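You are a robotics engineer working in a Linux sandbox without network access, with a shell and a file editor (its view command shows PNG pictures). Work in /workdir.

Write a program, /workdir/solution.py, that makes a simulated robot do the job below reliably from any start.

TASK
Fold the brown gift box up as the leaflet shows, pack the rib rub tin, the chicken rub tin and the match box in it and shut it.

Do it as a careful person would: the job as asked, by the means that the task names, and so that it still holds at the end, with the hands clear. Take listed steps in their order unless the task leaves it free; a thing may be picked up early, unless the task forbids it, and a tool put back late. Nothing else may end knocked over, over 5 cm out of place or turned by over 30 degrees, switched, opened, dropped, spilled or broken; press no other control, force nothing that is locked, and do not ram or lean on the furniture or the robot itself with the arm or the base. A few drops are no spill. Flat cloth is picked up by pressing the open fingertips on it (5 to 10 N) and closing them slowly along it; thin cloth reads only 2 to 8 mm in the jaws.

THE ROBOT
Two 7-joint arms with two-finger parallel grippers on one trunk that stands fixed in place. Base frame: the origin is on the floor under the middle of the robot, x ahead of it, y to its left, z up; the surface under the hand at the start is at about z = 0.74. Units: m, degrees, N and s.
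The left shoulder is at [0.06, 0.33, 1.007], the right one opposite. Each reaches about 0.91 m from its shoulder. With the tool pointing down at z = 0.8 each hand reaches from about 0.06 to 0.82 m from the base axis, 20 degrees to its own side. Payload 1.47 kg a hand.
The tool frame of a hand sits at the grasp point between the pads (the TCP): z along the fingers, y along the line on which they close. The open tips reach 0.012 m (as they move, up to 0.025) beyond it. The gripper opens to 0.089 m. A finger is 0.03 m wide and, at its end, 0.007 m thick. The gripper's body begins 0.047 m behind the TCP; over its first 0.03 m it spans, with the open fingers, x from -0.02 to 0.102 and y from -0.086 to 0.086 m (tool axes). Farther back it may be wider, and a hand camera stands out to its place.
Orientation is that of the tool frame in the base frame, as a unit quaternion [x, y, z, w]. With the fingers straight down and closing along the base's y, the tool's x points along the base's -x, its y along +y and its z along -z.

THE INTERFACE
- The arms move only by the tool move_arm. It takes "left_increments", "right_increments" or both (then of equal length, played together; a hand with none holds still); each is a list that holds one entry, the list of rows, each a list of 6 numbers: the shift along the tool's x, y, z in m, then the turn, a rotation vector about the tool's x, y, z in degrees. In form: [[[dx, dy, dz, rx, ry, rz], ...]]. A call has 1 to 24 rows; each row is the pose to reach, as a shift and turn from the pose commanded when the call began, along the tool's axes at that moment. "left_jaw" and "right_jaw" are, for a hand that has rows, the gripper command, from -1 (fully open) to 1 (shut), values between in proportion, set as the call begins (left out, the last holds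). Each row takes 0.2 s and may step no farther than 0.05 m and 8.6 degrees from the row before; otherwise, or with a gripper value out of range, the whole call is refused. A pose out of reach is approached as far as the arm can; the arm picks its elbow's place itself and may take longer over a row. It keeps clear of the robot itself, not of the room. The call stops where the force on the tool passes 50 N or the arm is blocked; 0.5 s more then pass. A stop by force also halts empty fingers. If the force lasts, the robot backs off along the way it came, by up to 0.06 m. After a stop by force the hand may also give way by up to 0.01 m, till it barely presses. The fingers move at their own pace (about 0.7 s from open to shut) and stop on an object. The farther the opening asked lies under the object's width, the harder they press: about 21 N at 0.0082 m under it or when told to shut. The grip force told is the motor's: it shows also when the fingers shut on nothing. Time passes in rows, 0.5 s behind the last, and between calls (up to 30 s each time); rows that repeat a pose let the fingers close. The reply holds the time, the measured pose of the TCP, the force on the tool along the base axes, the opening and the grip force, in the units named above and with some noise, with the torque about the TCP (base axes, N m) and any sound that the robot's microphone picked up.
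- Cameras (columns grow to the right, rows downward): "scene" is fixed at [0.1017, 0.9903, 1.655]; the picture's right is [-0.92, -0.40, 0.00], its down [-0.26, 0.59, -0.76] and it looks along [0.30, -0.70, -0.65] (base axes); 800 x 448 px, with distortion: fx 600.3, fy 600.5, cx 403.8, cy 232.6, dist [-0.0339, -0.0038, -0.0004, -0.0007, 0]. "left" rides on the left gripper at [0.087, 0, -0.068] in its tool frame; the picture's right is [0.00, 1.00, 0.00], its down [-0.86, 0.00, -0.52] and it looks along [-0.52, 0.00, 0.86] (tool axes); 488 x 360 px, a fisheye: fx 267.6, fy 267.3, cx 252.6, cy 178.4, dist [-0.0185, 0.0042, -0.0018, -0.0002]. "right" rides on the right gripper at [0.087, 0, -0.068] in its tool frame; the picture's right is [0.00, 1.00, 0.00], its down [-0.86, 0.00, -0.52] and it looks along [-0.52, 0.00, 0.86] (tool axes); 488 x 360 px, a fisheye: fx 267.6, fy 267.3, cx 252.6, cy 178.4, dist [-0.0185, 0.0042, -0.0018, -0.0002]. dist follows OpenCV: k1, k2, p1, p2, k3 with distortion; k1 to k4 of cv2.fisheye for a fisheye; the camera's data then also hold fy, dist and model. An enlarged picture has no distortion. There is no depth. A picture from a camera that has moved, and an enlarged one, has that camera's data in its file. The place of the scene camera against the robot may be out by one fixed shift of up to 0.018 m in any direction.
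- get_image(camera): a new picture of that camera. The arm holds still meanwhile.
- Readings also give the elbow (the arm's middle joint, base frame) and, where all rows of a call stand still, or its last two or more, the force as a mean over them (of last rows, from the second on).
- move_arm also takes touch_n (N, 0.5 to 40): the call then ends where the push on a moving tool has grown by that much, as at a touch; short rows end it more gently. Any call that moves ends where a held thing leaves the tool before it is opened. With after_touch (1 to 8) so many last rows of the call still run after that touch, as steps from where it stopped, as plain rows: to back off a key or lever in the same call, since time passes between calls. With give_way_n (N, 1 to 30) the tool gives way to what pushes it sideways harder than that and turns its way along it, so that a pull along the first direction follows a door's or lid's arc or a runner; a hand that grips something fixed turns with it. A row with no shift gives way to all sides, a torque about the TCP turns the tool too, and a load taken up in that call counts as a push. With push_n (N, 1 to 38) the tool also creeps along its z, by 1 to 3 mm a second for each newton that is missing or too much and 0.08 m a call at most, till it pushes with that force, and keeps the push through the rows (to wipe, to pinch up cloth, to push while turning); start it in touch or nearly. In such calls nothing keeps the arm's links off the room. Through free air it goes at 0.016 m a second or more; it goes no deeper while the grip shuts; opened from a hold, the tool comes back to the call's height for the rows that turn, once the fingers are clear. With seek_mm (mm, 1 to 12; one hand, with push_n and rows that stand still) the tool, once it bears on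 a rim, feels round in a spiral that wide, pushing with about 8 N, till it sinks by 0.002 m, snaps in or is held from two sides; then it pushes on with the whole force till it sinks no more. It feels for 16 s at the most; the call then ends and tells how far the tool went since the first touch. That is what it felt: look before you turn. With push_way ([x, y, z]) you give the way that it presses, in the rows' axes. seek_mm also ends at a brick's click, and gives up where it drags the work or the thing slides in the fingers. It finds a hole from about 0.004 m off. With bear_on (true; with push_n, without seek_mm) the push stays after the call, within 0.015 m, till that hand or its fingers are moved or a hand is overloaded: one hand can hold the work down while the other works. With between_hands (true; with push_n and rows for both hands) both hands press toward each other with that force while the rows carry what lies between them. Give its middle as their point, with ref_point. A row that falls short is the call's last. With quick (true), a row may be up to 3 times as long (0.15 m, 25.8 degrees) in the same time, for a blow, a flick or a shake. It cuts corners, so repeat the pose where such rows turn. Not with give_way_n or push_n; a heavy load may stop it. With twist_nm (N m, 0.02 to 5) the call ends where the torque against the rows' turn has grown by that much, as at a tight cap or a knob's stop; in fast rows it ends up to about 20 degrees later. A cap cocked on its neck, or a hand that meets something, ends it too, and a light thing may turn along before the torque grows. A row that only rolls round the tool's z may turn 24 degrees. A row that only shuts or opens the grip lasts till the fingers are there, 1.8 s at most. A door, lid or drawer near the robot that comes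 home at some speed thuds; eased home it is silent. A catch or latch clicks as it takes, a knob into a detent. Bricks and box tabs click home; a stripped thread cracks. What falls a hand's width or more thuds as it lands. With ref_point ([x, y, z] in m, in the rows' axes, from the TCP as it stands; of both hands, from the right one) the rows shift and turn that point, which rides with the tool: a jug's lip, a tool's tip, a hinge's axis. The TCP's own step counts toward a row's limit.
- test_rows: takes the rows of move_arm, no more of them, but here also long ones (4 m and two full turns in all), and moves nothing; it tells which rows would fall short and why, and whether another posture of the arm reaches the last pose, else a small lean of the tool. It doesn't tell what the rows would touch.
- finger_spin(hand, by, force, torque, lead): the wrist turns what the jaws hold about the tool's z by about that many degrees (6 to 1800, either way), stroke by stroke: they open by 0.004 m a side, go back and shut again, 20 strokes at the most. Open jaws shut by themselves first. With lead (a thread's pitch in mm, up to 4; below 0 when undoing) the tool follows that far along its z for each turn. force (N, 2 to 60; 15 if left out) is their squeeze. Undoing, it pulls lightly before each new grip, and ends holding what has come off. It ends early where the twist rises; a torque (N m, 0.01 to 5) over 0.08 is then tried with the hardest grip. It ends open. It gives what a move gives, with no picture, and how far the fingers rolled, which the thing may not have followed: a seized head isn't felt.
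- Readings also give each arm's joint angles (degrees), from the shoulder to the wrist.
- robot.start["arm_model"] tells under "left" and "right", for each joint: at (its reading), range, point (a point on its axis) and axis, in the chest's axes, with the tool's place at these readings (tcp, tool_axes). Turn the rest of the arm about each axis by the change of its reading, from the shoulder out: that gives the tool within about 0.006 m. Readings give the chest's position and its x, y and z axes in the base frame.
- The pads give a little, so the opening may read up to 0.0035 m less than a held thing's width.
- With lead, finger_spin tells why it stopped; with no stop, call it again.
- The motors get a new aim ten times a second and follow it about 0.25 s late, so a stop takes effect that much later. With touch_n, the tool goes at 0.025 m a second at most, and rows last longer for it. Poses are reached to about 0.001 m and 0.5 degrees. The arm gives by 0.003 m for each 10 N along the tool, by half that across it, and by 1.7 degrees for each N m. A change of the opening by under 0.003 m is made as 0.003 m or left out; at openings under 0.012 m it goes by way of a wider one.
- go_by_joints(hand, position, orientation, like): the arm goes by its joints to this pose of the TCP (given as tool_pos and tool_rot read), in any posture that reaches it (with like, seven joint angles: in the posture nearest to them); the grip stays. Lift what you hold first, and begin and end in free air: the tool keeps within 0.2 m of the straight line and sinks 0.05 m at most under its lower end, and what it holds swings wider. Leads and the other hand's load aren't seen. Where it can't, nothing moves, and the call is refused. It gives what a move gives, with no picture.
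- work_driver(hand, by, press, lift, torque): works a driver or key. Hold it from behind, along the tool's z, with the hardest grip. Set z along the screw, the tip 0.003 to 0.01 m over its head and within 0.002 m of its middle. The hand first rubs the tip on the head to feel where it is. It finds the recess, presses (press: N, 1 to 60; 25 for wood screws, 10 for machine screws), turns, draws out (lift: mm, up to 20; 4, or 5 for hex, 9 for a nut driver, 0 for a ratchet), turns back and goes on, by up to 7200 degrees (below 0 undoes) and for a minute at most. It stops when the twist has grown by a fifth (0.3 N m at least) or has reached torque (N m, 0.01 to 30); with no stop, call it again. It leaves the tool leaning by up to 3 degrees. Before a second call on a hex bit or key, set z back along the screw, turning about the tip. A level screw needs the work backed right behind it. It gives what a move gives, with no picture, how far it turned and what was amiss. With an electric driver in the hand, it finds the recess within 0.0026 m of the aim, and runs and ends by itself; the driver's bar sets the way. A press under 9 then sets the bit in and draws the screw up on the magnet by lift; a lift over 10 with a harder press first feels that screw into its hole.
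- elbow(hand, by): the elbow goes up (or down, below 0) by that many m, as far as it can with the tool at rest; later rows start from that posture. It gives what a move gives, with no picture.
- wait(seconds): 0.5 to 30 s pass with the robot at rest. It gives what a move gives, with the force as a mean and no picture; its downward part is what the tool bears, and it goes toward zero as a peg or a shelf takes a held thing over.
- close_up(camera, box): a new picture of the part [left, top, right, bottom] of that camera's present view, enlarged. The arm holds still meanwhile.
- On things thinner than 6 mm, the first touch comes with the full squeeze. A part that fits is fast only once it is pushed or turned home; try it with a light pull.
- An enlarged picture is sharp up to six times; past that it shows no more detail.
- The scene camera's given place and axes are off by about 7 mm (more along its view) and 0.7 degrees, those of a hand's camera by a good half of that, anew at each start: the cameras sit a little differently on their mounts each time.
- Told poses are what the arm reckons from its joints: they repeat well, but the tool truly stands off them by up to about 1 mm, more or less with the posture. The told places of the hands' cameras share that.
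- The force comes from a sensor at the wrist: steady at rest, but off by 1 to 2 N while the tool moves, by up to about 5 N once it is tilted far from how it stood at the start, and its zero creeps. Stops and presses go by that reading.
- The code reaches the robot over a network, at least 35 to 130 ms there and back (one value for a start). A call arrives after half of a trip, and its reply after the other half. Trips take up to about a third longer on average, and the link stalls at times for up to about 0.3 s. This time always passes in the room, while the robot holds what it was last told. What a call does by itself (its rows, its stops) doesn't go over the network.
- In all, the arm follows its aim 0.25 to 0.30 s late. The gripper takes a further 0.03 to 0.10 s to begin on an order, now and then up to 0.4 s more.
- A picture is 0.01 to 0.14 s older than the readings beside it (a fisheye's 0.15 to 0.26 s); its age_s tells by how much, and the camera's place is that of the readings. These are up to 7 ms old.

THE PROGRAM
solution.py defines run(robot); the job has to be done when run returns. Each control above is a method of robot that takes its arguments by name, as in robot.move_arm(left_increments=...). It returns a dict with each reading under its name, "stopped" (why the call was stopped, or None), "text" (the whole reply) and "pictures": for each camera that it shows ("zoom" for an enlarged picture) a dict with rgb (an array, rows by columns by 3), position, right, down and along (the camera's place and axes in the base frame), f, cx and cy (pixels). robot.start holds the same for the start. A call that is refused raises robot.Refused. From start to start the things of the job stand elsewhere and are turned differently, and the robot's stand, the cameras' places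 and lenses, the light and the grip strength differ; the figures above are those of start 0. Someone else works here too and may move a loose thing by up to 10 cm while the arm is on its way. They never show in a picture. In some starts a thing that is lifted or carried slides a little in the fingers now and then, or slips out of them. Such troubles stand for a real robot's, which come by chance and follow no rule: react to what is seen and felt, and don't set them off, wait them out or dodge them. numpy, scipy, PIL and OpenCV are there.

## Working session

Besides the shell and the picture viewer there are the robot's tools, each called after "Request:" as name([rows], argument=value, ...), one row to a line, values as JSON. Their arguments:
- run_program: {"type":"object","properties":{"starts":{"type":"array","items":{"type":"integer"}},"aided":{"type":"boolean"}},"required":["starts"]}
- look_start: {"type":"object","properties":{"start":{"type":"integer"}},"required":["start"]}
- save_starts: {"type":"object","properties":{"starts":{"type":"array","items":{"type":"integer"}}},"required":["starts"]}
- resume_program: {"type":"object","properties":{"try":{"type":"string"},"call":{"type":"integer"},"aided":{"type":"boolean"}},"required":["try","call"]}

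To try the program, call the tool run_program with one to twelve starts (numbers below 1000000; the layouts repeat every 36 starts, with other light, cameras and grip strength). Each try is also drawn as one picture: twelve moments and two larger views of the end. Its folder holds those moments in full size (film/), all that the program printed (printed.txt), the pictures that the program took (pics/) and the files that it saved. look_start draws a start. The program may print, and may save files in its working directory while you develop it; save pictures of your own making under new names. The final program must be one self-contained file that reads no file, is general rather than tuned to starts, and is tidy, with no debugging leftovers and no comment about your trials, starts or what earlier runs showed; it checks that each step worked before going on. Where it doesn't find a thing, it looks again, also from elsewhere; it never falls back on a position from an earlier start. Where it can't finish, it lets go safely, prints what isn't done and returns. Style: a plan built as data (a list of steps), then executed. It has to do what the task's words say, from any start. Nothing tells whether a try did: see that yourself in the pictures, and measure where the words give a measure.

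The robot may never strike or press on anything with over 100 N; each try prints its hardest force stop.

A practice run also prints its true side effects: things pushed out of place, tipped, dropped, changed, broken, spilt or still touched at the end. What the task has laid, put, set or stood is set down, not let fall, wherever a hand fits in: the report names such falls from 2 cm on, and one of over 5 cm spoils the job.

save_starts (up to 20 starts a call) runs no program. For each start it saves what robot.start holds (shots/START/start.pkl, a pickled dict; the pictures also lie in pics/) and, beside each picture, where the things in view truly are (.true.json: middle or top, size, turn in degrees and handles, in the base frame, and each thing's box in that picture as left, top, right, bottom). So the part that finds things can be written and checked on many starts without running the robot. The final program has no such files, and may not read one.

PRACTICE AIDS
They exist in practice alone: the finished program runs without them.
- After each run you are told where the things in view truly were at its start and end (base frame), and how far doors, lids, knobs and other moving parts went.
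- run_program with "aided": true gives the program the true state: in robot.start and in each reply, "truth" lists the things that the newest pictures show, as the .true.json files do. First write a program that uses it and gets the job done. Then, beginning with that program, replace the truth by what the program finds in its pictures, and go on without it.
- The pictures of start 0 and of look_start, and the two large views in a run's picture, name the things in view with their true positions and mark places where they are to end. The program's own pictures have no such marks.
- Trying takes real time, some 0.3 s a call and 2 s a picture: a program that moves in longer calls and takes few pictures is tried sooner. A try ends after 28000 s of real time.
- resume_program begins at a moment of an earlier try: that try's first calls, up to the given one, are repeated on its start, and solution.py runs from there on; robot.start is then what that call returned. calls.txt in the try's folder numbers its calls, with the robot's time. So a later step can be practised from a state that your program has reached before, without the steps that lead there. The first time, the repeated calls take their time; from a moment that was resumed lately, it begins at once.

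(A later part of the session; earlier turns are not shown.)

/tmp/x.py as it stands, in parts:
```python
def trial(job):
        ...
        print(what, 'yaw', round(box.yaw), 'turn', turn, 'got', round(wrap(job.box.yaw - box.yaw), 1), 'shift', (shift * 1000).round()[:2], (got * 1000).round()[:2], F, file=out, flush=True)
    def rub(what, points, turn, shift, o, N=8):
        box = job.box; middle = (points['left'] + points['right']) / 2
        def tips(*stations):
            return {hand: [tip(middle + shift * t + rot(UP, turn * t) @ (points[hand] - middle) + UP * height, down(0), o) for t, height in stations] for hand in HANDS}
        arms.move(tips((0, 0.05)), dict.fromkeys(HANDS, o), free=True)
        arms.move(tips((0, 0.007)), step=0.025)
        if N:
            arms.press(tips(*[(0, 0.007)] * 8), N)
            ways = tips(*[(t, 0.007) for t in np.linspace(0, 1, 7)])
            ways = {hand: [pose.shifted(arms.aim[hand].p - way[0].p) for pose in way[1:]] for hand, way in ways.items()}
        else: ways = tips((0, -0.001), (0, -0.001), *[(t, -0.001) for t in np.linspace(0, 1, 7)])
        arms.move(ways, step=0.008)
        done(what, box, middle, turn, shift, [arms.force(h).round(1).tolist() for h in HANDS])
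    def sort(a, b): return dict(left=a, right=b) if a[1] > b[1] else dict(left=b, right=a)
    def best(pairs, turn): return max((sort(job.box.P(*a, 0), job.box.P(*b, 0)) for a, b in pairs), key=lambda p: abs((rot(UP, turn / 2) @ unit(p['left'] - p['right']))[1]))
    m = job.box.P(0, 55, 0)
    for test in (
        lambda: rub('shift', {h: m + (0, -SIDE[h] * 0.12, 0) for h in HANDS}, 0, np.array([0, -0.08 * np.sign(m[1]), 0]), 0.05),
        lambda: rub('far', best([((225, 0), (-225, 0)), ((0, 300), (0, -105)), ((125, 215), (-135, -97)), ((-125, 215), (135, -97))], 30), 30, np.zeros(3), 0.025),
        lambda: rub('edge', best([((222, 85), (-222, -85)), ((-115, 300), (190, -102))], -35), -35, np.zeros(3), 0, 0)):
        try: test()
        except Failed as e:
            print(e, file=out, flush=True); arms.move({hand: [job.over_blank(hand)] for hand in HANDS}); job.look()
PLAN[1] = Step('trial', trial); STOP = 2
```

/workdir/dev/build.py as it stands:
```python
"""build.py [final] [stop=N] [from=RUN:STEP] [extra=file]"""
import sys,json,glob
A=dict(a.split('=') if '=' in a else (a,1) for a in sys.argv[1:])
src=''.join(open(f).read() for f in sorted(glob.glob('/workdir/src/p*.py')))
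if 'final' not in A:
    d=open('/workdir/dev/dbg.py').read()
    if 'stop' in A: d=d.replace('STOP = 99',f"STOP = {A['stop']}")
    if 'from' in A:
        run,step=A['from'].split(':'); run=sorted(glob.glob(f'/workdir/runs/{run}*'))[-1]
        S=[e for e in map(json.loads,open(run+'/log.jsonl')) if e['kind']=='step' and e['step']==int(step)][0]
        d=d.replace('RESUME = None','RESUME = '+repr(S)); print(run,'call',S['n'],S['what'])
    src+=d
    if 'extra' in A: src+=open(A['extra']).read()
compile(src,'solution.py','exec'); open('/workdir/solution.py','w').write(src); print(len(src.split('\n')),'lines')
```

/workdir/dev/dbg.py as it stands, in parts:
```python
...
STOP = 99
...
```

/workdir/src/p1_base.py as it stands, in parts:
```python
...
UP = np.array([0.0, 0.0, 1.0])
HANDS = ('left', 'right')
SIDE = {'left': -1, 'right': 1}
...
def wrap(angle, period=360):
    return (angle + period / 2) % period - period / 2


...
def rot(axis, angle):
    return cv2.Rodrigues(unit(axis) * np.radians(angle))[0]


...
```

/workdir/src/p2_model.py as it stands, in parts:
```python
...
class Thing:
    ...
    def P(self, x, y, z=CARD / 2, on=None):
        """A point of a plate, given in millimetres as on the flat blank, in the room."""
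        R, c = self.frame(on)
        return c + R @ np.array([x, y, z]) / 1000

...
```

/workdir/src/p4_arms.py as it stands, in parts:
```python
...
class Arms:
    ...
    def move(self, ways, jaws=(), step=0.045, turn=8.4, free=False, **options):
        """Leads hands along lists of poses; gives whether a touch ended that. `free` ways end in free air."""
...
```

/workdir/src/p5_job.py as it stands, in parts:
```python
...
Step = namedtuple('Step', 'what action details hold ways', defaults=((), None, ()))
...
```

Request:
run_program(starts=[23,19,6,10,32,24], aided=true)

```text
start 23: the program ran to its end; ended at 61 s after 50 calls; force stops 0; side effects: none; picture: runs/040_start23/film.png
truly, at the start (base frame, m): brown gift box middle [0.551, 0.004, 0.741], turned 137.0 degrees; rib rub tin middle [0.335, -0.396, 0.748], turned 179.0 degrees; brown gift box inside top [0.548, 0.001, 0.743], turned 137.0 degrees; chicken rub tin middle [0.619, -0.294, 0.748], turned -10.0 degrees; match box middle [0.414, 0.338, 0.748], turned -72.0 degrees; brown gift box left lid wing middle [0.501, -0.231, 0.741], turned to 0.0 degrees (shut 90.0, open 0.0); brown gift box right outer wall middle [0.445, 0.103, 0.741], turned to 0.0 degrees (shut 90.0, open 0.0); brown gift box right wall top middle [0.416, 0.131, 0.741], turned to 0.0 degrees (shut 90.0, open 0.0); brown gift box tuck flap middle [0.344, -0.216, 0.741], turned to -0.0 degrees (shut 90.0, open 0.0); brown gift box right inner wall middle [0.388, 0.157, 0.741], turned to 0.0 degrees (shut 90.0, open 0.0); brown gift box right front ear middle [0.522, 0.171, 0.741], turned to -0.0 degrees (shut 90.0, open 0.0); brown gift box left back ear middle [0.58, -0.163, 0.741], turned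 to 0.0 degrees (shut 90.0, open 0.0); brown gift box lid middle [0.411, -0.145, 0.741], turned to 0.0 degrees (shut 90.0, open 0.0); brown gift box right back ear middle [0.383, 0.022, 0.741], turned to 0.0 degrees (shut 90.0, open 0.0); brown gift box front wall middle [0.621, 0.079, 0.741], turned to 0.0 degrees (shut 90.0, open 0.0); brown gift box back wall middle [0.48, -0.071, 0.741], turned to -0.0 degrees (shut 90.0, open 0.0)
truly, at the end (base frame, m): brown gift box middle [0.582, 0.007, 0.742], turned 127.0 degrees; rib rub tin middle [0.335, -0.396, 0.748], turned 179.0 degrees; brown gift box inside top [0.579, 0.005, 0.743], turned 127.0 degrees; chicken rub tin middle [0.619, -0.294, 0.748], turned -10.0 degrees; match box middle [0.414, 0.338, 0.748], turned -72.0 degrees; brown gift box left back ear middle [0.582, -0.162, 0.742], turned to 0.1 degrees (shut 90.0, open 0.0); brown gift box right front ear middle [0.582, 0.176, 0.742], turned to 0.0 degrees (shut 90.0, open 0.0); brown gift box left lid wing middle [0.493, -0.216, 0.742], turned to 0.0 degrees (shut 90.0, open 0.0); brown gift box right outer wall middle [0.495, 0.123, 0.742], turned to -0.0 degrees (shut 90.0, open 0.0); brown gift box right wall top middle [0.471, 0.155, 0.742], turned to 0.1 degrees (shut 90.0, open 0.0); brown gift box right inner wall middle [0.447, 0.186, 0.742], turned to 0.0 degrees (shut 90.0, open 0.0); brown gift box back wall middle [0.5, -0.055, 0.741], turned to 0.0 degrees (shut 90.0, open 0.0); brown gift box left outer wall middle [0.669, -0.109, 0.742], turned to 0.0 degrees (shut 90.0, open 0.0); brown gift box left wall top middle [0.693, -0.141, 0.742], turned to 0.0 degrees (shut 90.0, open 0.0); brown gift box lid middle [0.419, -0.116, 0.742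], turned to 0.0 degrees (shut 90.0, open 0.0); brown gift box front wall middle [0.664, 0.069, 0.742], turned to -0.0 degrees (shut 90.0, open 0.0)
truly, parts that move: brown gift box left lid wing turns from 90 (shut) to 0 (open) degrees: 0 at the start, -0.1 to 0.1 on the way, 0 at the end; brown gift box right outer wall turns from 90 (shut) to 0 (open) degrees: 0 at the start, 0 to 0 on the way, -0 at the end; brown gift box right wall top turns from 90 (shut) to 0 (open) degrees: 0 at the start, 0 to 0.1 on the way, 0.1 at the end; brown gift box tuck flap turns from 90 (shut) to 0 (open) degrees: -0 at the start, -0 to 0.1 on the way, -0 at the end; brown gift box right inner wall turns from 90 (shut) to 0 (open) degrees: 0 at the start, 0 to 0 on the way, 0 at the end; brown gift box right front ear turns from 90 (shut) to 0 (open) degrees: -0 at the start, -0 to -0 on the way, 0 at the end; brown gift box left back ear turns from 90 (shut) to 0 (open) degrees: 0 at the start, 0 to 0.1 on the way, 0.1 at the end; brown gift box lid turns from 90 (shut) to 0 (open) degrees: 0 at the start, 0 to 0 on the way, 0 at the end
end 60.6

start 19: the program ran to its end; ended at 64 s after 51 calls; force stops 0; side effects: none; picture: runs/040_start19/film.png
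truly, at the start (base frame, m): brown gift box middle [0.669, -0.027, 0.741], turned 51.0 degrees; rib rub tin middle [0.474, -0.326, 0.748], turned 133.0 degrees; brown gift box inside top [0.666, -0.025, 0.743], turned 51.0 degrees; chicken rub tin middle [0.701, -0.397, 0.748], turned 96.0 degrees; match box middle [0.729, 0.322, 0.748], turned -70.0 degrees; brown gift box lid middle [0.51, 0.101, 0.741], turned to -0.0 degrees (shut 90.0, open 0.0); brown gift box tuck flap middle [0.434, 0.162, 0.741], turned to -0.0 degrees (shut 90.0, open 0.0); brown gift box left lid wing middle [0.431, 0.004, 0.741], turned to 0.0 degrees (shut 90.0, open 0.0); brown gift box back wall middle [0.589, 0.037, 0.741], turned to -0.0 degrees (shut 90.0, open 0.0); brown gift box right lid wing middle [0.587, 0.198, 0.741], turned to 0.0 degrees (shut 90.0, open 0.0); brown gift box left back ear middle [0.505, -0.069, 0.741], turned to 0.0 degrees (shut 90.0, open 0.0); brown gift box left inner wall middle [0.529, -0.202, 0.741], turned to 0.0 degrees (shut 90.0, open 0.0); brown gift box right back ear middle [0.675, 0.142, 0.741], turned to 0.0 degrees (shut 90.0, open 0.0); brown gift box left wall top middle [0.553, -0.171, 0.741], turned to 0.0 degrees (shut 90.0, open 0.0); brown gift box left outer wall middle [0.578, -0.14, 0.741], turned to 0.0 degrees (shut 90.0, open 0.0); brown gift box right outer wall middle [0.76, 0.085, 0.741], turned to 0.0 degrees (shut 90.0, open 0.0)
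truly, at the end (base frame, m): brown gift box middle [0.663, -0.065, 0.741], turned 47.0 degrees; rib rub tin middle [0.474, -0.326, 0.748], turned 133.0 degrees; brown gift box inside top [0.66, -0.062, 0.743], turned 47.0 degrees; chicken rub tin middle [0.701, -0.397, 0.748], turned 96.0 degrees; match box middle [0.729, 0.322, 0.748], turned -70.0 degrees; brown gift box left front ear middle [0.647, -0.233, 0.742], turned to 0.0 degrees (shut 90.0, open 0.0); brown gift box front wall middle [0.739, -0.135, 0.742], turned to 0.0 degrees (shut 90.0, open 0.0); brown gift box right lid wing middle [0.596, 0.165, 0.742], turned to 0.2 degrees (shut 90.0, open 0.0); brown gift box left outer wall middle [0.565, -0.172, 0.742], turned to 0.0 degrees (shut 90.0, open 0.0); brown gift box tuck flap middle [0.441, 0.139, 0.742], turned to 0.0 degrees (shut 90.0, open 0.0); brown gift box left wall top middle [0.538, -0.201, 0.742], turned to -0.0 degrees (shut 90.0, open 0.0); brown gift box right back ear middle [0.68, 0.103, 0.742], turned to 0.1 degrees (shut 90.0, open 0.0); brown gift box lid middle [0.513, 0.073, 0.741], turned to 0.0 degrees (shut 90.0, open 0.0); brown gift box left inner wall middle [0.512, -0.23, 0.742], turned to -0.0 degrees (shut 90.0, open 0.0); brown gift box right front ear middle [0.83, -0.034, 0.742], turned to 0.0 degrees (shut 90.0, open 0.0); brown gift box back wall middle [0.587, 0.005, 0.741], turned to -0.0 degrees (shut 90.0, open 0.0)
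truly, parts that move: brown gift box lid turns from 90 (shut) to 0 (open) degrees: -0 at the start, -0 to -0 on the way, 0 at the end; brown gift box tuck flap turns from 90 (shut) to 0 (open) degrees: -0 at the start, -0 to -0 on the way, 0 at the end; brown gift box left lid wing turns from 90 (shut) to 0 (open) degrees: 0 at the start, 0 to 0 on the way, 0 at the end; brown gift box back wall turns from 90 (shut) to 0 (open) degrees: -0 at the start, -0 to -0 on the way, -0 at the end; brown gift box right lid wing turns from 90 (shut) to 0 (open) degrees: 0 at the start, 0 to 0.2 on the way, 0.2 at the end; brown gift box left back ear turns from 90 (shut) to 0 (open) degrees: 0 at the start, 0 to 0.1 on the way, 0.1 at the end; brown gift box left inner wall turns from 90 (shut) to 0 (open) degrees: 0 at the start, 0 to 0 on the way, -0 at the end; brown gift box right back ear turns from 90 (shut) to 0 (open) degrees: 0 at the start, 0 to 0.1 on the way, 0.1 at the end
end 63.9

start 6: the program ran to its end; ended at 67 s after 51 calls; force stops 0; side effects: none; picture: runs/040_start6/film.png
truly, at the start (base frame, m): brown gift box middle [0.557, 0.025, 0.741], turned -157.0 degrees; rib rub tin middle [0.383, -0.391, 0.748], turned 154.0 degrees; brown gift box inside top [0.559, 0.021, 0.743], turned -157.0 degrees; chicken rub tin middle [0.544, -0.382, 0.748], turned -116.0 degrees; match box middle [0.522, 0.406, 0.748], turned -168.0 degrees; brown gift box front wall middle [0.518, 0.12, 0.741], turned to 0.0 degrees (shut 90.0, open 0.0); brown gift box right front ear middle [0.394, 0.067, 0.741], turned to -0.0 degrees (shut 90.0, open 0.0); brown gift box right outer wall middle [0.424, -0.031, 0.741], turned to 0.0 degrees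 (shut 90.0, open 0.0); brown gift box right wall top middle [0.387, -0.046, 0.741], turned to 0.0 degrees (shut 90.0, open 0.0); brown gift box right back ear middle [0.472, -0.121, 0.741], turned to 0.0 degrees (shut 90.0, open 0.0); brown gift box right inner wall middle [0.351, -0.062, 0.741], turned to 0.0 degrees (shut 90.0, open 0.0); brown gift box left front ear middle [0.643, 0.171, 0.741], turned to -0.0 degrees (shut 90.0, open 0.0); brown gift box right lid wing middle [0.522, -0.212, 0.741], turned to 0.0 degrees (shut 90.0, open 0.0); brown gift box back wall middle [0.597, -0.07, 0.741], turned to -0.0 degrees (shut 90.0, open 0.0); brown gift box left outer wall middle [0.691, 0.081, 0.741], turned to 0.0 degrees (shut 90.0, open 0.0); brown gift box lid middle [0.636, -0.164, 0.741], turned to 0.0 degrees (shut 90.0, open 0.0)
truly, at the end (base frame, m): brown gift box middle [0.557, 0.062, 0.742], turned -167.0 degrees; rib rub tin middle [0.383, -0.391, 0.748], turned 154.0 degrees; brown gift box inside top [0.557, 0.058, 0.743], turned -167.0 degrees; chicken rub tin middle [0.544, -0.382, 0.748], turned -116.0 degrees; match box middle [0.522, 0.406, 0.748], turned -168.0 degrees; brown gift box lid middle [0.602, -0.137, 0.742], turned to -0.0 degrees (shut 90.0, open 0.0); brown gift box left front ear middle [0.665, 0.192, 0.742], turned to 0.0 degrees (shut 90.0, open 0.0); brown gift box tuck flap middle [0.624, -0.232, 0.742], turned to 0.1 degrees (shut 90.0, open 0.0); brown gift box front wall middle [0.533, 0.162, 0.742], turned to 0.0 degrees (shut 90.0, open 0.0); brown gift box left outer wall middle [0.698, 0.095, 0.742], turned to 0.0 degrees (shut 90.0, open 0.0); brown gift box left lid wing middle [0.724, -0.11, 0.742], turned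 to 0.3 degrees (shut 90.0, open 0.0); brown gift box left wall top middle [0.737, 0.104, 0.742], turned to -0.0 degrees (shut 90.0, open 0.0); brown gift box back wall middle [0.58, -0.038, 0.742], turned to 0.0 degrees (shut 90.0, open 0.0); brown gift box right lid wing middle [0.481, -0.166, 0.742], turned to 0.0 degrees (shut 90.0, open 0.0); brown gift box left inner wall middle [0.775, 0.112, 0.742], turned to -0.0 degrees (shut 90.0, open 0.0); brown gift box left back ear middle [0.711, -0.007, 0.742], turned to 0.1 degrees (shut 90.0, open 0.0)
truly, parts that move: brown gift box front wall turns from 90 (shut) to 0 (open) degrees: 0 at the start, 0 to 0 on the way, 0 at the end; brown gift box right front ear turns from 90 (shut) to 0 (open) degrees: -0 at the start, -0 to 0.1 on the way, 0.1 at the end; brown gift box right outer wall turns from 90 (shut) to 0 (open) degrees: 0 at the start, 0 to 0 on the way, 0 at the end; brown gift box right wall top turns from 90 (shut) to 0 (open) degrees: 0 at the start, 0 to 0 on the way, -0 at the end; brown gift box right back ear turns from 90 (shut) to 0 (open) degrees: 0 at the start, 0 to 0.2 on the way, 0.2 at the end; brown gift box right inner wall turns from 90 (shut) to 0 (open) degrees: 0 at the start, 0 to 0 on the way, -0 at the end; brown gift box left front ear turns from 90 (shut) to 0 (open) degrees: -0 at the start, -0.1 to 0.1 on the way, 0 at the end; brown gift box right lid wing turns from 90 (shut) to 0 (open) degrees: 0 at the start, 0 to 0.2 on the way, 0 at the end
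end 67.0

start 10: the program ran to its end; ended at 75 s after 51 calls; force stops 0; side effects: none; picture: runs/040_start10/film.png
truly, at the start (base frame, m): brown gift box middle [0.588, -0.16, 0.741], turned -21.0 degrees; rib rub tin middle [0.502, -0.477, 0.748], turned 155.0 degrees; brown gift box inside top [0.589, -0.156, 0.743], turned -21.0 degrees; chicken rub tin middle [0.77, -0.372, 0.748], turned 4.0 degrees; match box middle [0.463, 0.185, 0.748], turned -96.0 degrees; brown gift box front wall middle [0.551, -0.256, 0.741], turned to 0.0 degrees (shut 90.0, open 0.0); brown gift box left front ear middle [0.425, -0.207, 0.741], turned to -0.0 degrees (shut 90.0, open 0.0); brown gift box left back ear middle [0.497, -0.017, 0.741], turned to 0.0 degrees (shut 90.0, open 0.0); brown gift box left inner wall middle [0.378, -0.081, 0.741], turned to 0.0 degrees (shut 90.0, open 0.0); brown gift box left wall top middle [0.414, -0.095, 0.741], turned to 0.0 degrees (shut 90.0, open 0.0); brown gift box right front ear middle [0.678, -0.302, 0.741], turned to -0.0 degrees (shut 90.0, open 0.0); brown gift box left lid wing middle [0.543, 0.076, 0.741], turned to 0.0 degrees (shut 90.0, open 0.0); brown gift box left outer wall middle [0.452, -0.109, 0.741], turned to -0.0 degrees (shut 90.0, open 0.0); brown gift box right outer wall middle [0.723, -0.211, 0.741], turned to 0.0 degrees (shut 90.0, open 0.0); brown gift box back wall middle [0.624, -0.063, 0.741], turned to -0.0 degrees (shut 90.0, open 0.0); brown gift box lid middle [0.659, 0.032, 0.741], turned to 0.0 degrees (shut 90.0, open 0.0)
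truly, at the end (base frame, m): brown gift box middle [0.634, -0.126, 0.742], turned -1.0 degrees; rib rub tin middle [0.502, -0.477, 0.748], turned 155.0 degrees; brown gift box inside top [0.635, -0.122, 0.743], turned -1.0 degrees; chicken rub tin middle [0.77, -0.372, 0.748], turned 4.0 degrees; match box middle [0.463, 0.185, 0.748], turned -96.0 degrees; brown gift box tuck flap middle [0.641, 0.176, 0.741], turned to -0.0 degrees (shut 90.0, open 0.0); brown gift box lid middle [0.639, 0.078, 0.742], turned to 0.0 degrees (shut 90.0, open 0.0); brown gift box right lid wing middle [0.763, 0.076, 0.742], turned to 0.5 degrees (shut 90.0, open 0.0); brown gift box front wall middle [0.632, -0.229, 0.742], turned to 0.0 degrees (shut 90.0, open 0.0); brown gift box back wall middle [0.637, -0.023, 0.742], turned to -0.0 degrees (shut 90.0, open 0.0); brown gift box left outer wall middle [0.489, -0.123, 0.742], turned to 0.0 degrees (shut 90.0, open 0.0); brown gift box left front ear middle [0.497, -0.225, 0.742], turned to 0.2 degrees (shut 90.0, open 0.0); brown gift box left lid wing middle [0.514, 0.081, 0.742], turned to 0.2 degrees (shut 90.0, open 0.0); brown gift box right back ear middle [0.772, -0.028, 0.742], turned to 0.1 degrees (shut 90.0, open 0.0); brown gift box right outer wall middle [0.779, -0.129, 0.742], turned to 0.0 degrees (shut 90.0, open 0.0); brown gift box left wall top middle [0.45, -0.123, 0.742], turned to -0.0 degrees (shut 90.0, open 0.0)
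truly, parts that move: brown gift box front wall turns from 90 (shut) to 0 (open) degrees: 0 at the start, 0 to 0.1 on the way, 0 at the end; brown gift box left front ear turns from 90 (shut) to 0 (open) degrees: -0 at the start, -0 to 0.2 on the way, 0.2 at the end; brown gift box left back ear turns from 90 (shut) to 0 (open) degrees: 0 at the start, 0 to 0.1 on the way, 0.1 at the end; brown gift box left inner wall turns from 90 (shut) to 0 (open) degrees: 0 at the start, 0 to 0 on the way, 0 at the end; brown gift box left wall top turns from 90 (shut) to 0 (open) degrees: 0 at the start, 0 to 0 on the way, -0 at the end; brown gift box right front ear turns from 90 (shut) to 0 (open) degrees: -0 at the start, -0 to 0.1 on the way, 0.1 at the end; brown gift box left lid wing turns from 90 (shut) to 0 (open) degrees: 0 at the start, 0 to 0.2 on the way, 0.2 at the end; brown gift box left outer wall turns from 90 (shut) to 0 (open) degrees: -0 at the start, -0 to -0 on the way, 0 at the end
end 74.6

start 32: the program ran to its end; ended at 66 s after 51 calls; force stops 0; side effects: none; picture: runs/040_start32/film.png
truly, at the start (base frame, m): brown gift box middle [0.544, -0.023, 0.741], turned -16.0 degrees; rib rub tin middle [0.315, -0.391, 0.748], turned 85.0 degrees; brown gift box inside top [0.545, -0.019, 0.743], turned -16.0 degrees; chicken rub tin middle [0.618, -0.315, 0.748], turned -6.0 degrees; match box middle [0.436, 0.378, 0.748], turned 11.0 degrees; brown gift box front wall middle [0.515, -0.122, 0.741], turned to 0.0 degrees (shut 90.0, open 0.0); brown gift box right front ear middle [0.645, -0.159, 0.741], turned to -0.0 degrees (shut 90.0, open 0.0); brown gift box left front ear middle [0.386, -0.083, 0.741],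 turned to -0.0 degrees (shut 90.0, open 0.0); brown gift box left back ear middle [0.443, 0.113, 0.741], turned to 0.0 degrees (shut 90.0, open 0.0); brown gift box left wall top middle [0.367, 0.029, 0.741], turned to 0.0 degrees (shut 90.0, open 0.0); brown gift box left inner wall middle [0.329, 0.04, 0.741], turned to 0.0 degrees (shut 90.0, open 0.0); brown gift box left outer wall middle [0.405, 0.018, 0.741], turned to 0.0 degrees (shut 90.0, open 0.0); brown gift box right outer wall middle [0.683, -0.064, 0.741], turned to 0.0 degrees (shut 90.0, open 0.0); brown gift box left lid wing middle [0.483, 0.209, 0.741], turned to 0.0 degrees (shut 90.0, open 0.0); brown gift box right wall top middle [0.721, -0.075, 0.741], turned to 0.0 degrees (shut 90.0, open 0.0); brown gift box back wall middle [0.573, 0.076, 0.741], turned to -0.0 degrees (shut 90.0, open 0.0)
truly, at the end (base frame, m): brown gift box middle [0.583, -0.062, 0.741], turned -18.0 degrees; rib rub tin middle [0.315, -0.391, 0.748], turned 85.0 degrees; brown gift box inside top [0.584, -0.058, 0.743], turned -18.0 degrees; chicken rub tin middle [0.618, -0.315, 0.748], turned -6.0 degrees; match box middle [0.436, 0.378, 0.748], turned 11.0 degrees; brown gift box lid middle [0.647, 0.132, 0.742], turned to 0.0 degrees (shut 90.0, open 0.0); brown gift box tuck flap middle [0.677, 0.225, 0.742], turned to -0.0 degrees (shut 90.0, open 0.0); brown gift box left lid wing middle [0.529, 0.172, 0.742], turned to 0.2 degrees (shut 90.0, open 0.0); brown gift box front wall middle [0.551, -0.16, 0.742], turned to 0.0 degrees (shut 90.0, open 0.0); brown gift box right front ear middle [0.68, -0.201, 0.742], turned to 0.1 degrees (shut 90.0, open 0.0); brown gift box back wall middle [0.615, 0.036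, 0.741], turned to -0.0 degrees (shut 90.0, open 0.0); brown gift box right outer wall middle [0.721, -0.107, 0.742], turned to 0.0 degrees (shut 90.0, open 0.0); brown gift box left back ear middle [0.487, 0.077, 0.742], turned to 0.2 degrees (shut 90.0, open 0.0); brown gift box right lid wing middle [0.766, 0.094, 0.742], turned to 0.4 degrees (shut 90.0, open 0.0); brown gift box right wall top middle [0.759, -0.12, 0.742], turned to -0.0 degrees (shut 90.0, open 0.0); brown gift box left front ear middle [0.423, -0.116, 0.742], turned to 0.0 degrees (shut 90.0, open 0.0)
truly, parts that move: brown gift box front wall turns from 90 (shut) to 0 (open) degrees: 0 at the start, 0 to 0 on the way, 0 at the end; brown gift box right front ear turns from 90 (shut) to 0 (open) degrees: -0 at the start, -0 to 0.1 on the way, 0.1 at the end; brown gift box left front ear turns from 90 (shut) to 0 (open) degrees: -0 at the start, -0 to -0 on the way, 0 at the end; brown gift box left back ear turns from 90 (shut) to 0 (open) degrees: 0 at the start, 0 to 0.2 on the way, 0.2 at the end; brown gift box left wall top turns from 90 (shut) to 0 (open) degrees: 0 at the start, 0 to 0 on the way, 0 at the end; brown gift box left inner wall turns from 90 (shut) to 0 (open) degrees: 0 at the start, 0 to 0 on the way, 0 at the end; brown gift box left outer wall turns from 90 (shut) to 0 (open) degrees: 0 at the start, 0 to 0 on the way, 0 at the end; brown gift box right outer wall turns from 90 (shut) to 0 (open) degrees: 0 at the start, 0 to 0 on the way, 0 at the end
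end 65.9

start 24: the program ran to its end; ended at 64 s after 51 calls; force stops 0; side effects: none; picture: runs/040_start24/film.png
truly, at the start (base frame, m): brown gift box middle [0.532, -0.052, 0.741], turned 39.0 degrees; rib rub tin middle [0.346, -0.455, 0.748], turned 62.0 degrees; brown gift box inside top [0.529, -0.049, 0.743], turned 39.0 degrees; chicken rub tin middle [0.493, -0.351, 0.748], turned 49.0 degrees; match box middle [0.608, 0.35, 0.748], turned 173.0 degrees; brown gift box right back ear middle [0.573, 0.112, 0.741], turned to 0.0 degrees (shut 90.0, open 0.0); brown gift box back wall middle [0.467, 0.028, 0.741], turned to -0.0 degrees (shut 90.0, open 0.0); brown gift box right lid wing middle [0.499, 0.186, 0.741], turned to 0.0 degrees (shut 90.0, open 0.0); brown gift box lid middle [0.403, 0.107, 0.741], turned to 0.0 degrees (shut 90.0, open 0.0); brown gift box right outer wall middle [0.644, 0.04, 0.741], turned to 0.0 degrees (shut 90.0, open 0.0); brown gift box right wall top middle [0.675, 0.065, 0.741], turned to 0.0 degrees (shut 90.0, open 0.0); brown gift box right inner wall middle [0.706, 0.089, 0.741], turned to 0.0 degrees (shut 90.0, open 0.0); brown gift box tuck flap middle [0.341, 0.183, 0.741], turned to -0.0 degrees (shut 90.0, open 0.0); brown gift box right front ear middle [0.701, -0.046, 0.741], turned to -0.0 degrees (shut 90.0, open 0.0); brown gift box left back ear middle [0.363, -0.058, 0.741], turned to 0.0 degrees (shut 90.0, open 0.0); brown gift box left lid wing middle [0.306, 0.029, 0.741], turned to 0.0 degrees (shut 90.0, open 0.0)
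truly, at the end (base frame, m): brown gift box middle [0.534, -0.004, 0.742], turned 26.0 degrees; rib rub tin middle [0.346, -0.455, 0.748], turned 62.0 degrees; brown gift box inside top [0.532, 0.0, 0.743], turned 26.0 degrees; chicken rub tin middle [0.493, -0.351, 0.748], turned 49.0 degrees; match box middle [0.608, 0.35, 0.748], turned 173.0 degrees; brown gift box right lid wing middle [0.555, 0.235, 0.742], turned to 0.0 degrees (shut 90.0, open 0.0); brown gift box right back ear middle [0.61, 0.147, 0.742], turned to 0.1 degrees (shut 90.0, open 0.0); brown gift box front wall middle [0.579, -0.096, 0.742], turned to 0.0 degrees (shut 90.0, open 0.0); brown gift box left front ear middle [0.458, -0.155, 0.742], turned to 0.0 degrees (shut 90.0, open 0.0); brown gift box back wall middle [0.488, 0.088, 0.742], turned to 0.0 degrees (shut 90.0, open 0.0); brown gift box lid middle [0.443, 0.179, 0.742], turned to -0.0 degrees (shut 90.0, open 0.0); brown gift box right outer wall middle [0.664, 0.06, 0.742], turned to 0.0 degrees (shut 90.0, open 0.0); brown gift box left outer wall middle [0.404, -0.068, 0.742], turned to 0.0 degrees (shut 90.0, open 0.0); brown gift box tuck flap middle [0.4, 0.267, 0.742], turned to 0.2 degrees (shut 90.0, open 0.0); brown gift box right wall top middle [0.7, 0.078, 0.742], turned to -0.0 degrees (shut 90.0, open 0.0); brown gift box left wall top middle [0.368, -0.086, 0.742], turned to -0.0 degrees (shut 90.0, open 0.0)
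truly, parts that move: brown gift box right back ear turns from 90 (shut) to 0 (open) degrees: 0 at the start, 0 to 0.1 on the way, 0.1 at the end; brown gift box back wall turns from 90 (shut) to 0 (open) degrees: -0 at the start, -0 to -0 on the way, 0 at the end; brown gift box right lid wing turns from 90 (shut) to 0 (open) degrees: 0 at the start, 0 to 0 on the way, 0 at the end; brown gift box lid turns from 90 (shut) to 0 (open) degrees: 0 at the start, 0 to 0 on the way, -0 at the end; brown gift box right outer wall turns from 90 (shut) to 0 (open) degrees: 0 at the start, 0 to 0 on the way, 0 at the end; brown gift box right wall top turns from 90 (shut) to 0 (open) degrees: 0 at the start, 0 to 0 on the way, -0 at the end; brown gift box right inner wall turns from 90 (shut) to 0 (open) degrees: 0 at the start, 0 to 0 on the way, -0 at the end; brown gift box tuck flap turns from 90 (shut) to 0 (open) degrees: -0 at the start, -0 to 0.2 on the way, 0.2 at the end
end 63.7
```

```bash
cd /workdir && for s in 23 19 6 10 32 24; do echo $s; cat runs/040_start$s/trial.txt; done
```

```text
23
shift yaw 137 turn 0 got -0.3 shift [ 0. 80.] [ 2. 37.] [[-0.5, -2.9, 7.3], [0.4, -3.5, 7.3]]
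far yaw 137 turn 30 got 21.4 shift [0. 0.] [-1. -5.] [[3.2, 1.0, 6.9], [-4.6, -1.3, 9.5]]
edge yaw 158 turn -35 got -30.9 shift [0. 0.] [18.  6.] [[-0.7, 0.8, 1.9], [1.3, -1.5, 4.2]]
19
shift yaw 51 turn 0 got -0.1 shift [  0. -80.] [  2. -41.] [[0.5, 4.3, 8.6], [-0.6, 2.4, 7.8]]
far yaw 51 turn 30 got -0.0 shift [0. 0.] [-0.  0.] [[0.5, 0.0, -0.3], [0.3, 0.0, 0.3]]
edge yaw 51 turn -35 got -3.6 shift [0. 0.] [-8.  3.] [[0.3, 0.9, 3.6], [1.0, -1.9, 2.8]]
6
shift yaw -158 turn 0 got -0.2 shift [ 0. 80.] [ 1. 45.] [[-1.9, -3.1, 9.5], [-0.7, -4.3, 9.0]]
far yaw -158 turn 30 got 22.2 shift [0. 0.] [3. 3.] [[3.9, 0.7, 7.2], [-5.6, -0.5, 9.7]]
edge yaw -136 turn -35 got -31.8 shift [0. 0.] [13.  4.] [[0.8, 1.0, 2.4], [-0.2, -0.2, -0.2]]
10
shift yaw -20 turn 0 got 0.0 shift [ 0. 80.] [ 2. 41.] [[-0.4, -3.1, 7.1], [-1.5, -3.6, 9.9]]
far yaw -20 turn 30 got 19.3 shift [0. 0.] [12. -2.] [[4.0, 0.3, 6.7], [-3.7, 0.5, 9.7]]
edge yaw -1 turn -35 got -0.1 shift [0. 0.] [-0. -0.] [[-0.2, -0.1, -0.1], [0.1, -0.3, 0.0]]
32
shift yaw -16 turn 0 got 0.1 shift [  0. -80.] [  1. -40.] [[-0.5, 4.1, 8.5], [-1.5, 1.6, 7.7]]
far yaw -16 turn 30 got 18.1 shift [0. 0.] [3. 2.] [[3.2, 0.4, 5.8], [-4.3, -0.5, 9.8]]
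edge yaw 2 turn -35 got -19.9 shift [0. 0.] [ 37. -15.] [[-1.9, 0.2, 3.1], [0.4, -0.1, 0.4]]
24
shift yaw 39 turn 0 got -0.1 shift [ 0. 80.] [ 1. 39.] [[-0.7, -3.4, 7.9], [-0.7, -4.6, 10.6]]
far yaw 39 turn 30 got 19.8 shift [0. 0.] [ 5. -0.] [[2.8, 1.2, 7.0], [-4.6, -1.0, 10.3]]
edge yaw 59 turn -35 got -32.4 shift [0. 0.] [-16.  -7.] [[-1.5, 0.9, 3.0], [0.8, -1.0, 3.0]]
```

```bash
cd /workdir && python3 - <<'E'
s=open('/tmp/x.py').read()
s=s.replace("def rub(what, points, turn, shift, o, N=8):","def rub(what, points, turn, shift, o, N=8, step=0.008):")
s=s.replace("ways = tips(*[(t, 0.007) for t in np.linspace(0, 1, 7)])","ways = tips(*[(t, 0.007) for t in np.linspace(0, 1, 1 + int(np.ceil((np.linalg.norm(shift) + np.radians(abs(turn)) * np.linalg.norm(points['left'] - middle)) / step)))])")
s=s.replace("arms.move(ways, step=0.008)","arms.move(ways, step=0.049)")
a=s.index("    m = job.box.P(0, 55, 0)"); b=s.index("        try: test()")
s=s[:a]+'''    def shift(axis, step, o=0.05, N=8):
        m = job.box.P(0, 55, 0); d = np.eye(3)[axis] * 0.1 * np.sign((0.5, 0)[axis] - m[axis])
        rub(f'shift {step} {o} {N}', {h: m + (0, -SIDE[h] * 0.12, 0) for h in HANDS}, 0, d, o, N, step)
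    def turn(r, step, o=0.05, N=8):
        m = job.box.P(0, 55, 0); t = 40 * (1 if wrap(job.box.yaw - 140) < 0 else -1)
        rub(f'turn {r} {step} {o} {N}', {h: m + rot(UP, -t / 2) @ (0, -SIDE[h] * r, 0) for h in HANDS}, t, np.zeros(3), o, N, step)
    for test in [*[lambda s=s: shift(1, s) for s in (0.004, 0.02, 0.04)], *[lambda s=s: shift(0, s) for s in (0.008, 0.008, 0.025, 0.025)], lambda: shift(1, 0.02, 0.05, 14), lambda: shift(1, 0.02, 0.05, 4),
                 *[lambda s=s: turn(0.12, s) for s in (0.015, 0.015, 0.03, 0.03)], lambda: turn(0.12, 0.02, 0.05, 14), lambda: turn(0.12, 0.02, 0.05, 14)]:
'''+s[b:]
s=s.replace("PLAN[1] = Step('trial', trial); STOP = 2","PLAN[2] = Step('trial', trial); STOP = 3")
open('/tmp/x.py','w').write(s)
E
python3 dev/build.py from=038_start23:2 extra=/tmp/x.py
```

```text
/workdir/runs/038_start23 call 40 drag
1490 lines
```

Request:
resume_program(try="038_start23", call=40, aided=true)

```text
start 23: the program ran to its end; ended at 228 s after 141 calls; force stops 3, the hardest at 50 N; side effects: none; picture: runs/041_start23/film.png
truly, at the start (base frame, m): brown gift box middle [0.551, 0.004, 0.741], turned 137.0 degrees; rib rub tin middle [0.335, -0.396, 0.748], turned 179.0 degrees; brown gift box inside top [0.548, 0.001, 0.743], turned 137.0 degrees; chicken rub tin middle [0.619, -0.294, 0.748], turned -10.0 degrees; match box middle [0.414, 0.338, 0.748], turned -72.0 degrees; brown gift box left lid wing middle [0.501, -0.231, 0.741], turned to 0.0 degrees (shut 90.0, open 0.0); brown gift box right outer wall middle [0.445, 0.103, 0.741], turned to 0.0 degrees (shut 90.0, open 0.0); brown gift box right wall top middle [0.416, 0.131, 0.741], turned to 0.0 degrees (shut 90.0, open 0.0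); brown gift box tuck flap middle [0.344, -0.216, 0.741], turned to -0.0 degrees (shut 90.0, open 0.0); brown gift box right inner wall middle [0.388, 0.157, 0.741], turned to 0.0 degrees (shut 90.0, open 0.0); brown gift box right front ear middle [0.522, 0.171, 0.741], turned to -0.0 degrees (shut 90.0, open 0.0); brown gift box left back ear middle [0.58, -0.163, 0.741], turned to 0.0 degrees (shut 90.0, open 0.0); brown gift box lid middle [0.411, -0.145, 0.741], turned to 0.0 degrees (shut 90.0, open 0.0); brown gift box right back ear middle [0.383, 0.022, 0.741], turned to 0.0 degrees (shut 90.0, open 0.0); brown gift box front wall middle [0.621, 0.079, 0.741], turned to 0.0 degrees (shut 90.0, open 0.0); brown gift box back wall middle [0.48, -0.071, 0.741], turned to -0.0 degrees (shut 90.0, open 0.0)
truly, at the end (base frame, m): brown gift box middle [0.57, 0.015, 0.742], turned 131.0 degrees; rib rub tin middle [0.335, -0.396, 0.748], turned 179.0 degrees; brown gift box inside top [0.567, 0.013, 0.743], turned 131.0 degrees; chicken rub tin middle [0.579, -0.4, 0.748], turned -10.0 degrees; match box middle [0.472, 0.405, 0.748], turned -72.0 degrees; brown gift box right front ear middle [0.558, 0.184, 0.742], turned to 0.1 degrees (shut 90.0, open 0.0); brown gift box left back ear middle [0.582, -0.153, 0.742], turned to 0.1 degrees (shut 90.0, open 0.0); brown gift box left lid wing middle [0.497, -0.213, 0.742], turned to 0.2 degrees (shut 90.0, open 0.0); brown gift box right outer wall middle [0.475, 0.125, 0.742], turned to 0.0 degrees (shut 90.0, open 0.0); brown gift box front wall middle [0.647, 0.083, 0.742], turned to 0.2 degrees (shut 90.0, open 0.0); brown gift box left outer wall middle [0.665, -0.094, 0.742], turned to 0.0 degrees (shut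 90.0, open 0.0); brown gift box right wall top middle [0.449, 0.155, 0.742], turned to 0.2 degrees (shut 90.0, open 0.0); brown gift box left wall top middle [0.691, -0.124, 0.742], turned to 0.0 degrees (shut 90.0, open 0.0); brown gift box back wall middle [0.492, -0.052, 0.742], turned to -0.0 degrees (shut 90.0, open 0.0); brown gift box right inner wall middle [0.423, 0.184, 0.742], turned to -0.1 degrees (shut 90.0, open 0.0); brown gift box left inner wall middle [0.717, -0.154, 0.742], turned to 0.0 degrees (shut 90.0, open 0.0)
truly, parts that move: brown gift box left lid wing turns from 90 (shut) to 0 (open) degrees: 0 at the start, 0 to 0.3 on the way, 0.2 at the end; brown gift box right outer wall turns from 90 (shut) to 0 (open) degrees: 0 at the start, 0 to 0 on the way, 0 at the end; brown gift box right wall top turns from 90 (shut) to 0 (open) degrees: 0 at the start, 0 to 0.4 on the way, 0.2 at the end; brown gift box tuck flap turns from 90 (shut) to 0 (open) degrees: -0 at the start, -0 to 0.5 on the way, 0.5 at the end; brown gift box right inner wall turns from 90 (shut) to 0 (open) degrees: 0 at the start, -0.1 to 0 on the way, -0.1 at the end; brown gift box right front ear turns from 90 (shut) to 0 (open) degrees: -0 at the start, -0 to 0.2 on the way, 0.1 at the end; brown gift box left back ear turns from 90 (shut) to 0 (open) degrees: 0 at the start, 0 to 0.3 on the way, 0.1 at the end; brown gift box lid turns from 90 (shut) to 0 (open) degrees: 0 at the start, 0 to 0 on the way, 0 at the end
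end 227.6
```

```bash
cd /workdir && cat runs/041_start23/trial.txt
```

```text
shift 0.004 0.05 8 yaw 137 turn 0 got -0.1 shift [  0. 100.] [ 2. 48.] [[0.6, -3.3, 7.1], [-0.2, -3.5, 8.3]]
shift 0.02 0.05 8 yaw 137 turn 0 got 0.1 shift [  -0. -100.] [  2. -47.] [[-0.8, 5.0, 9.5], [0.0, 2.3, 7.2]]
shift 0.04 0.05 8 yaw 137 turn 0 got -1.2 shift [  0. 100.] [ 1. 41.] [[0.2, -2.9, 6.3], [-0.5, -3.2, 7.3]]
shift 0.008 0.05 8 yaw 136 turn 0 got -0.1 shift [-100.   -0.] [-70.  -1.] [[3.0, 1.0, 6.0], [3.0, -0.2, 6.2]]
shift 0.008 0.05 8 yaw 136 turn 0 got 0.2 shift [100.   0.] [79.  1.] [[-4.7, 0.0, 10.8], [-4.5, 0.0, 10.3]]
shift 0.025 0.05 8 yaw 136 turn 0 got -0.0 shift [-100.   -0.] [-67.  -1.] [[3.0, 0.1, 5.6], [3.3, 0.0, 7.7]]
the arm was stopped in row 3 (left hand): the force on the tool passed its limit at 50 N (the readings are from after the stop); the commanded pose is now the measured one
shift 0.02 0.05 14 yaw 137 turn 0 got 0.2 shift [  -0. -100.] [  3. -56.] [[0.0, 5.7, 12.2], [0.2, 4.1, 10.1]]
shift 0.02 0.05 4 yaw 138 turn 0 got -0.0 shift [  0. 100.] [ 2. 33.] [[0.5, -1.7, 2.8], [-0.3, -2.6, 7.2]]
turn 0.12 0.015 0.05 8 yaw 138 turn 40 got 12.0 shift [0. 0.] [13. -0.] [[4.5, 0.4, 6.4], [-5.9, -0.6, 10.4]]
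turn 0.12 0.015 0.05 8 yaw 150 turn -40 got -8.2 shift [0. 0.] [ 7. -1.] [[-5.2, 0.7, 9.1], [3.4, -0.4, 6.2]]
turn 0.12 0.03 0.05 8 yaw 142 turn -40 got -9.8 shift [0. 0.] [ 6. -1.] [[-5.0, 0.9, 9.3], [3.1, 0.7, 6.1]]
turn 0.12 0.03 0.05 8 yaw 132 turn 40 got 9.1 shift [0. 0.] [ 7. -0.] [[3.5, 0.7, 6.2], [-4.2, 0.2, 7.5]]
the arm was stopped in row 2 (left hand): the force on the tool passed its limit at 50 N (the readings are from after the stop); the commanded pose is now the measured one
the arm was stopped in row 3 (left hand): the force on the tool passed its limit at 50 N (the readings are from after the stop); the commanded pose is now the measured one
```

```bash
cd /workdir && ls runs/041_start23/film runs/040_start23/pics | head -40 | tr '\n' ' '; python3 - <<'E'
from PIL import Image
import glob
a=Image.open('shots/23/pics/000_scene.png'); P=sorted(glob.glob('runs/040_start23/pics/*left.png')+glob.glob('runs/040_start23/pics/*right.png'))
print(P[:10])
W=Image.new('RGB',(1464,808)); W.paste(a,(0,0))
for i,p in enumerate(P[2:5]): W.paste(Image.open(p),(488*i,448))
W.paste(Image.open(P[5]),(900,0))
W.save('/tmp/a.png')
E
```

```text
runs/040_start23/pics: 000_left.json 000_left.png 000_right.json 000_right.png 000_scene.json 000_scene.png 006_left.json 006_left.png 007_right.json 007_right.png 010_left.json 010_left.png 011_right.json 011_right.png 015_left.json 015_left.png 016_right.json 016_right.png 019_left.json 019_left.png 020_right.json 020_right.png 025_left.json 025_left.png 026_right.json 026_right.png 036_left.json 036_left.png 037_right.json 037_right.png 047_left.json 047_left.png 048_right.json 048_right.png 059_left.json 059_left.png 060_right.json 060_right.png  ['runs/040_start23/pics/000_left.png', 'runs/040_start23/pics/000_right.png', 'runs/040_start23/pics/006_left.png',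 'runs/040_start23/pics/007_right.png', 'runs/040_start23/pics/010_left.png', 'runs/040_start23/pics/011_right.png', 'runs/040_start23/pics/015_left.png', 'runs/040_start23/pics/016_right.png', 'runs/040_start23/pics/019_left.png', 'runs/040_start23/pics/020_right.png']
```

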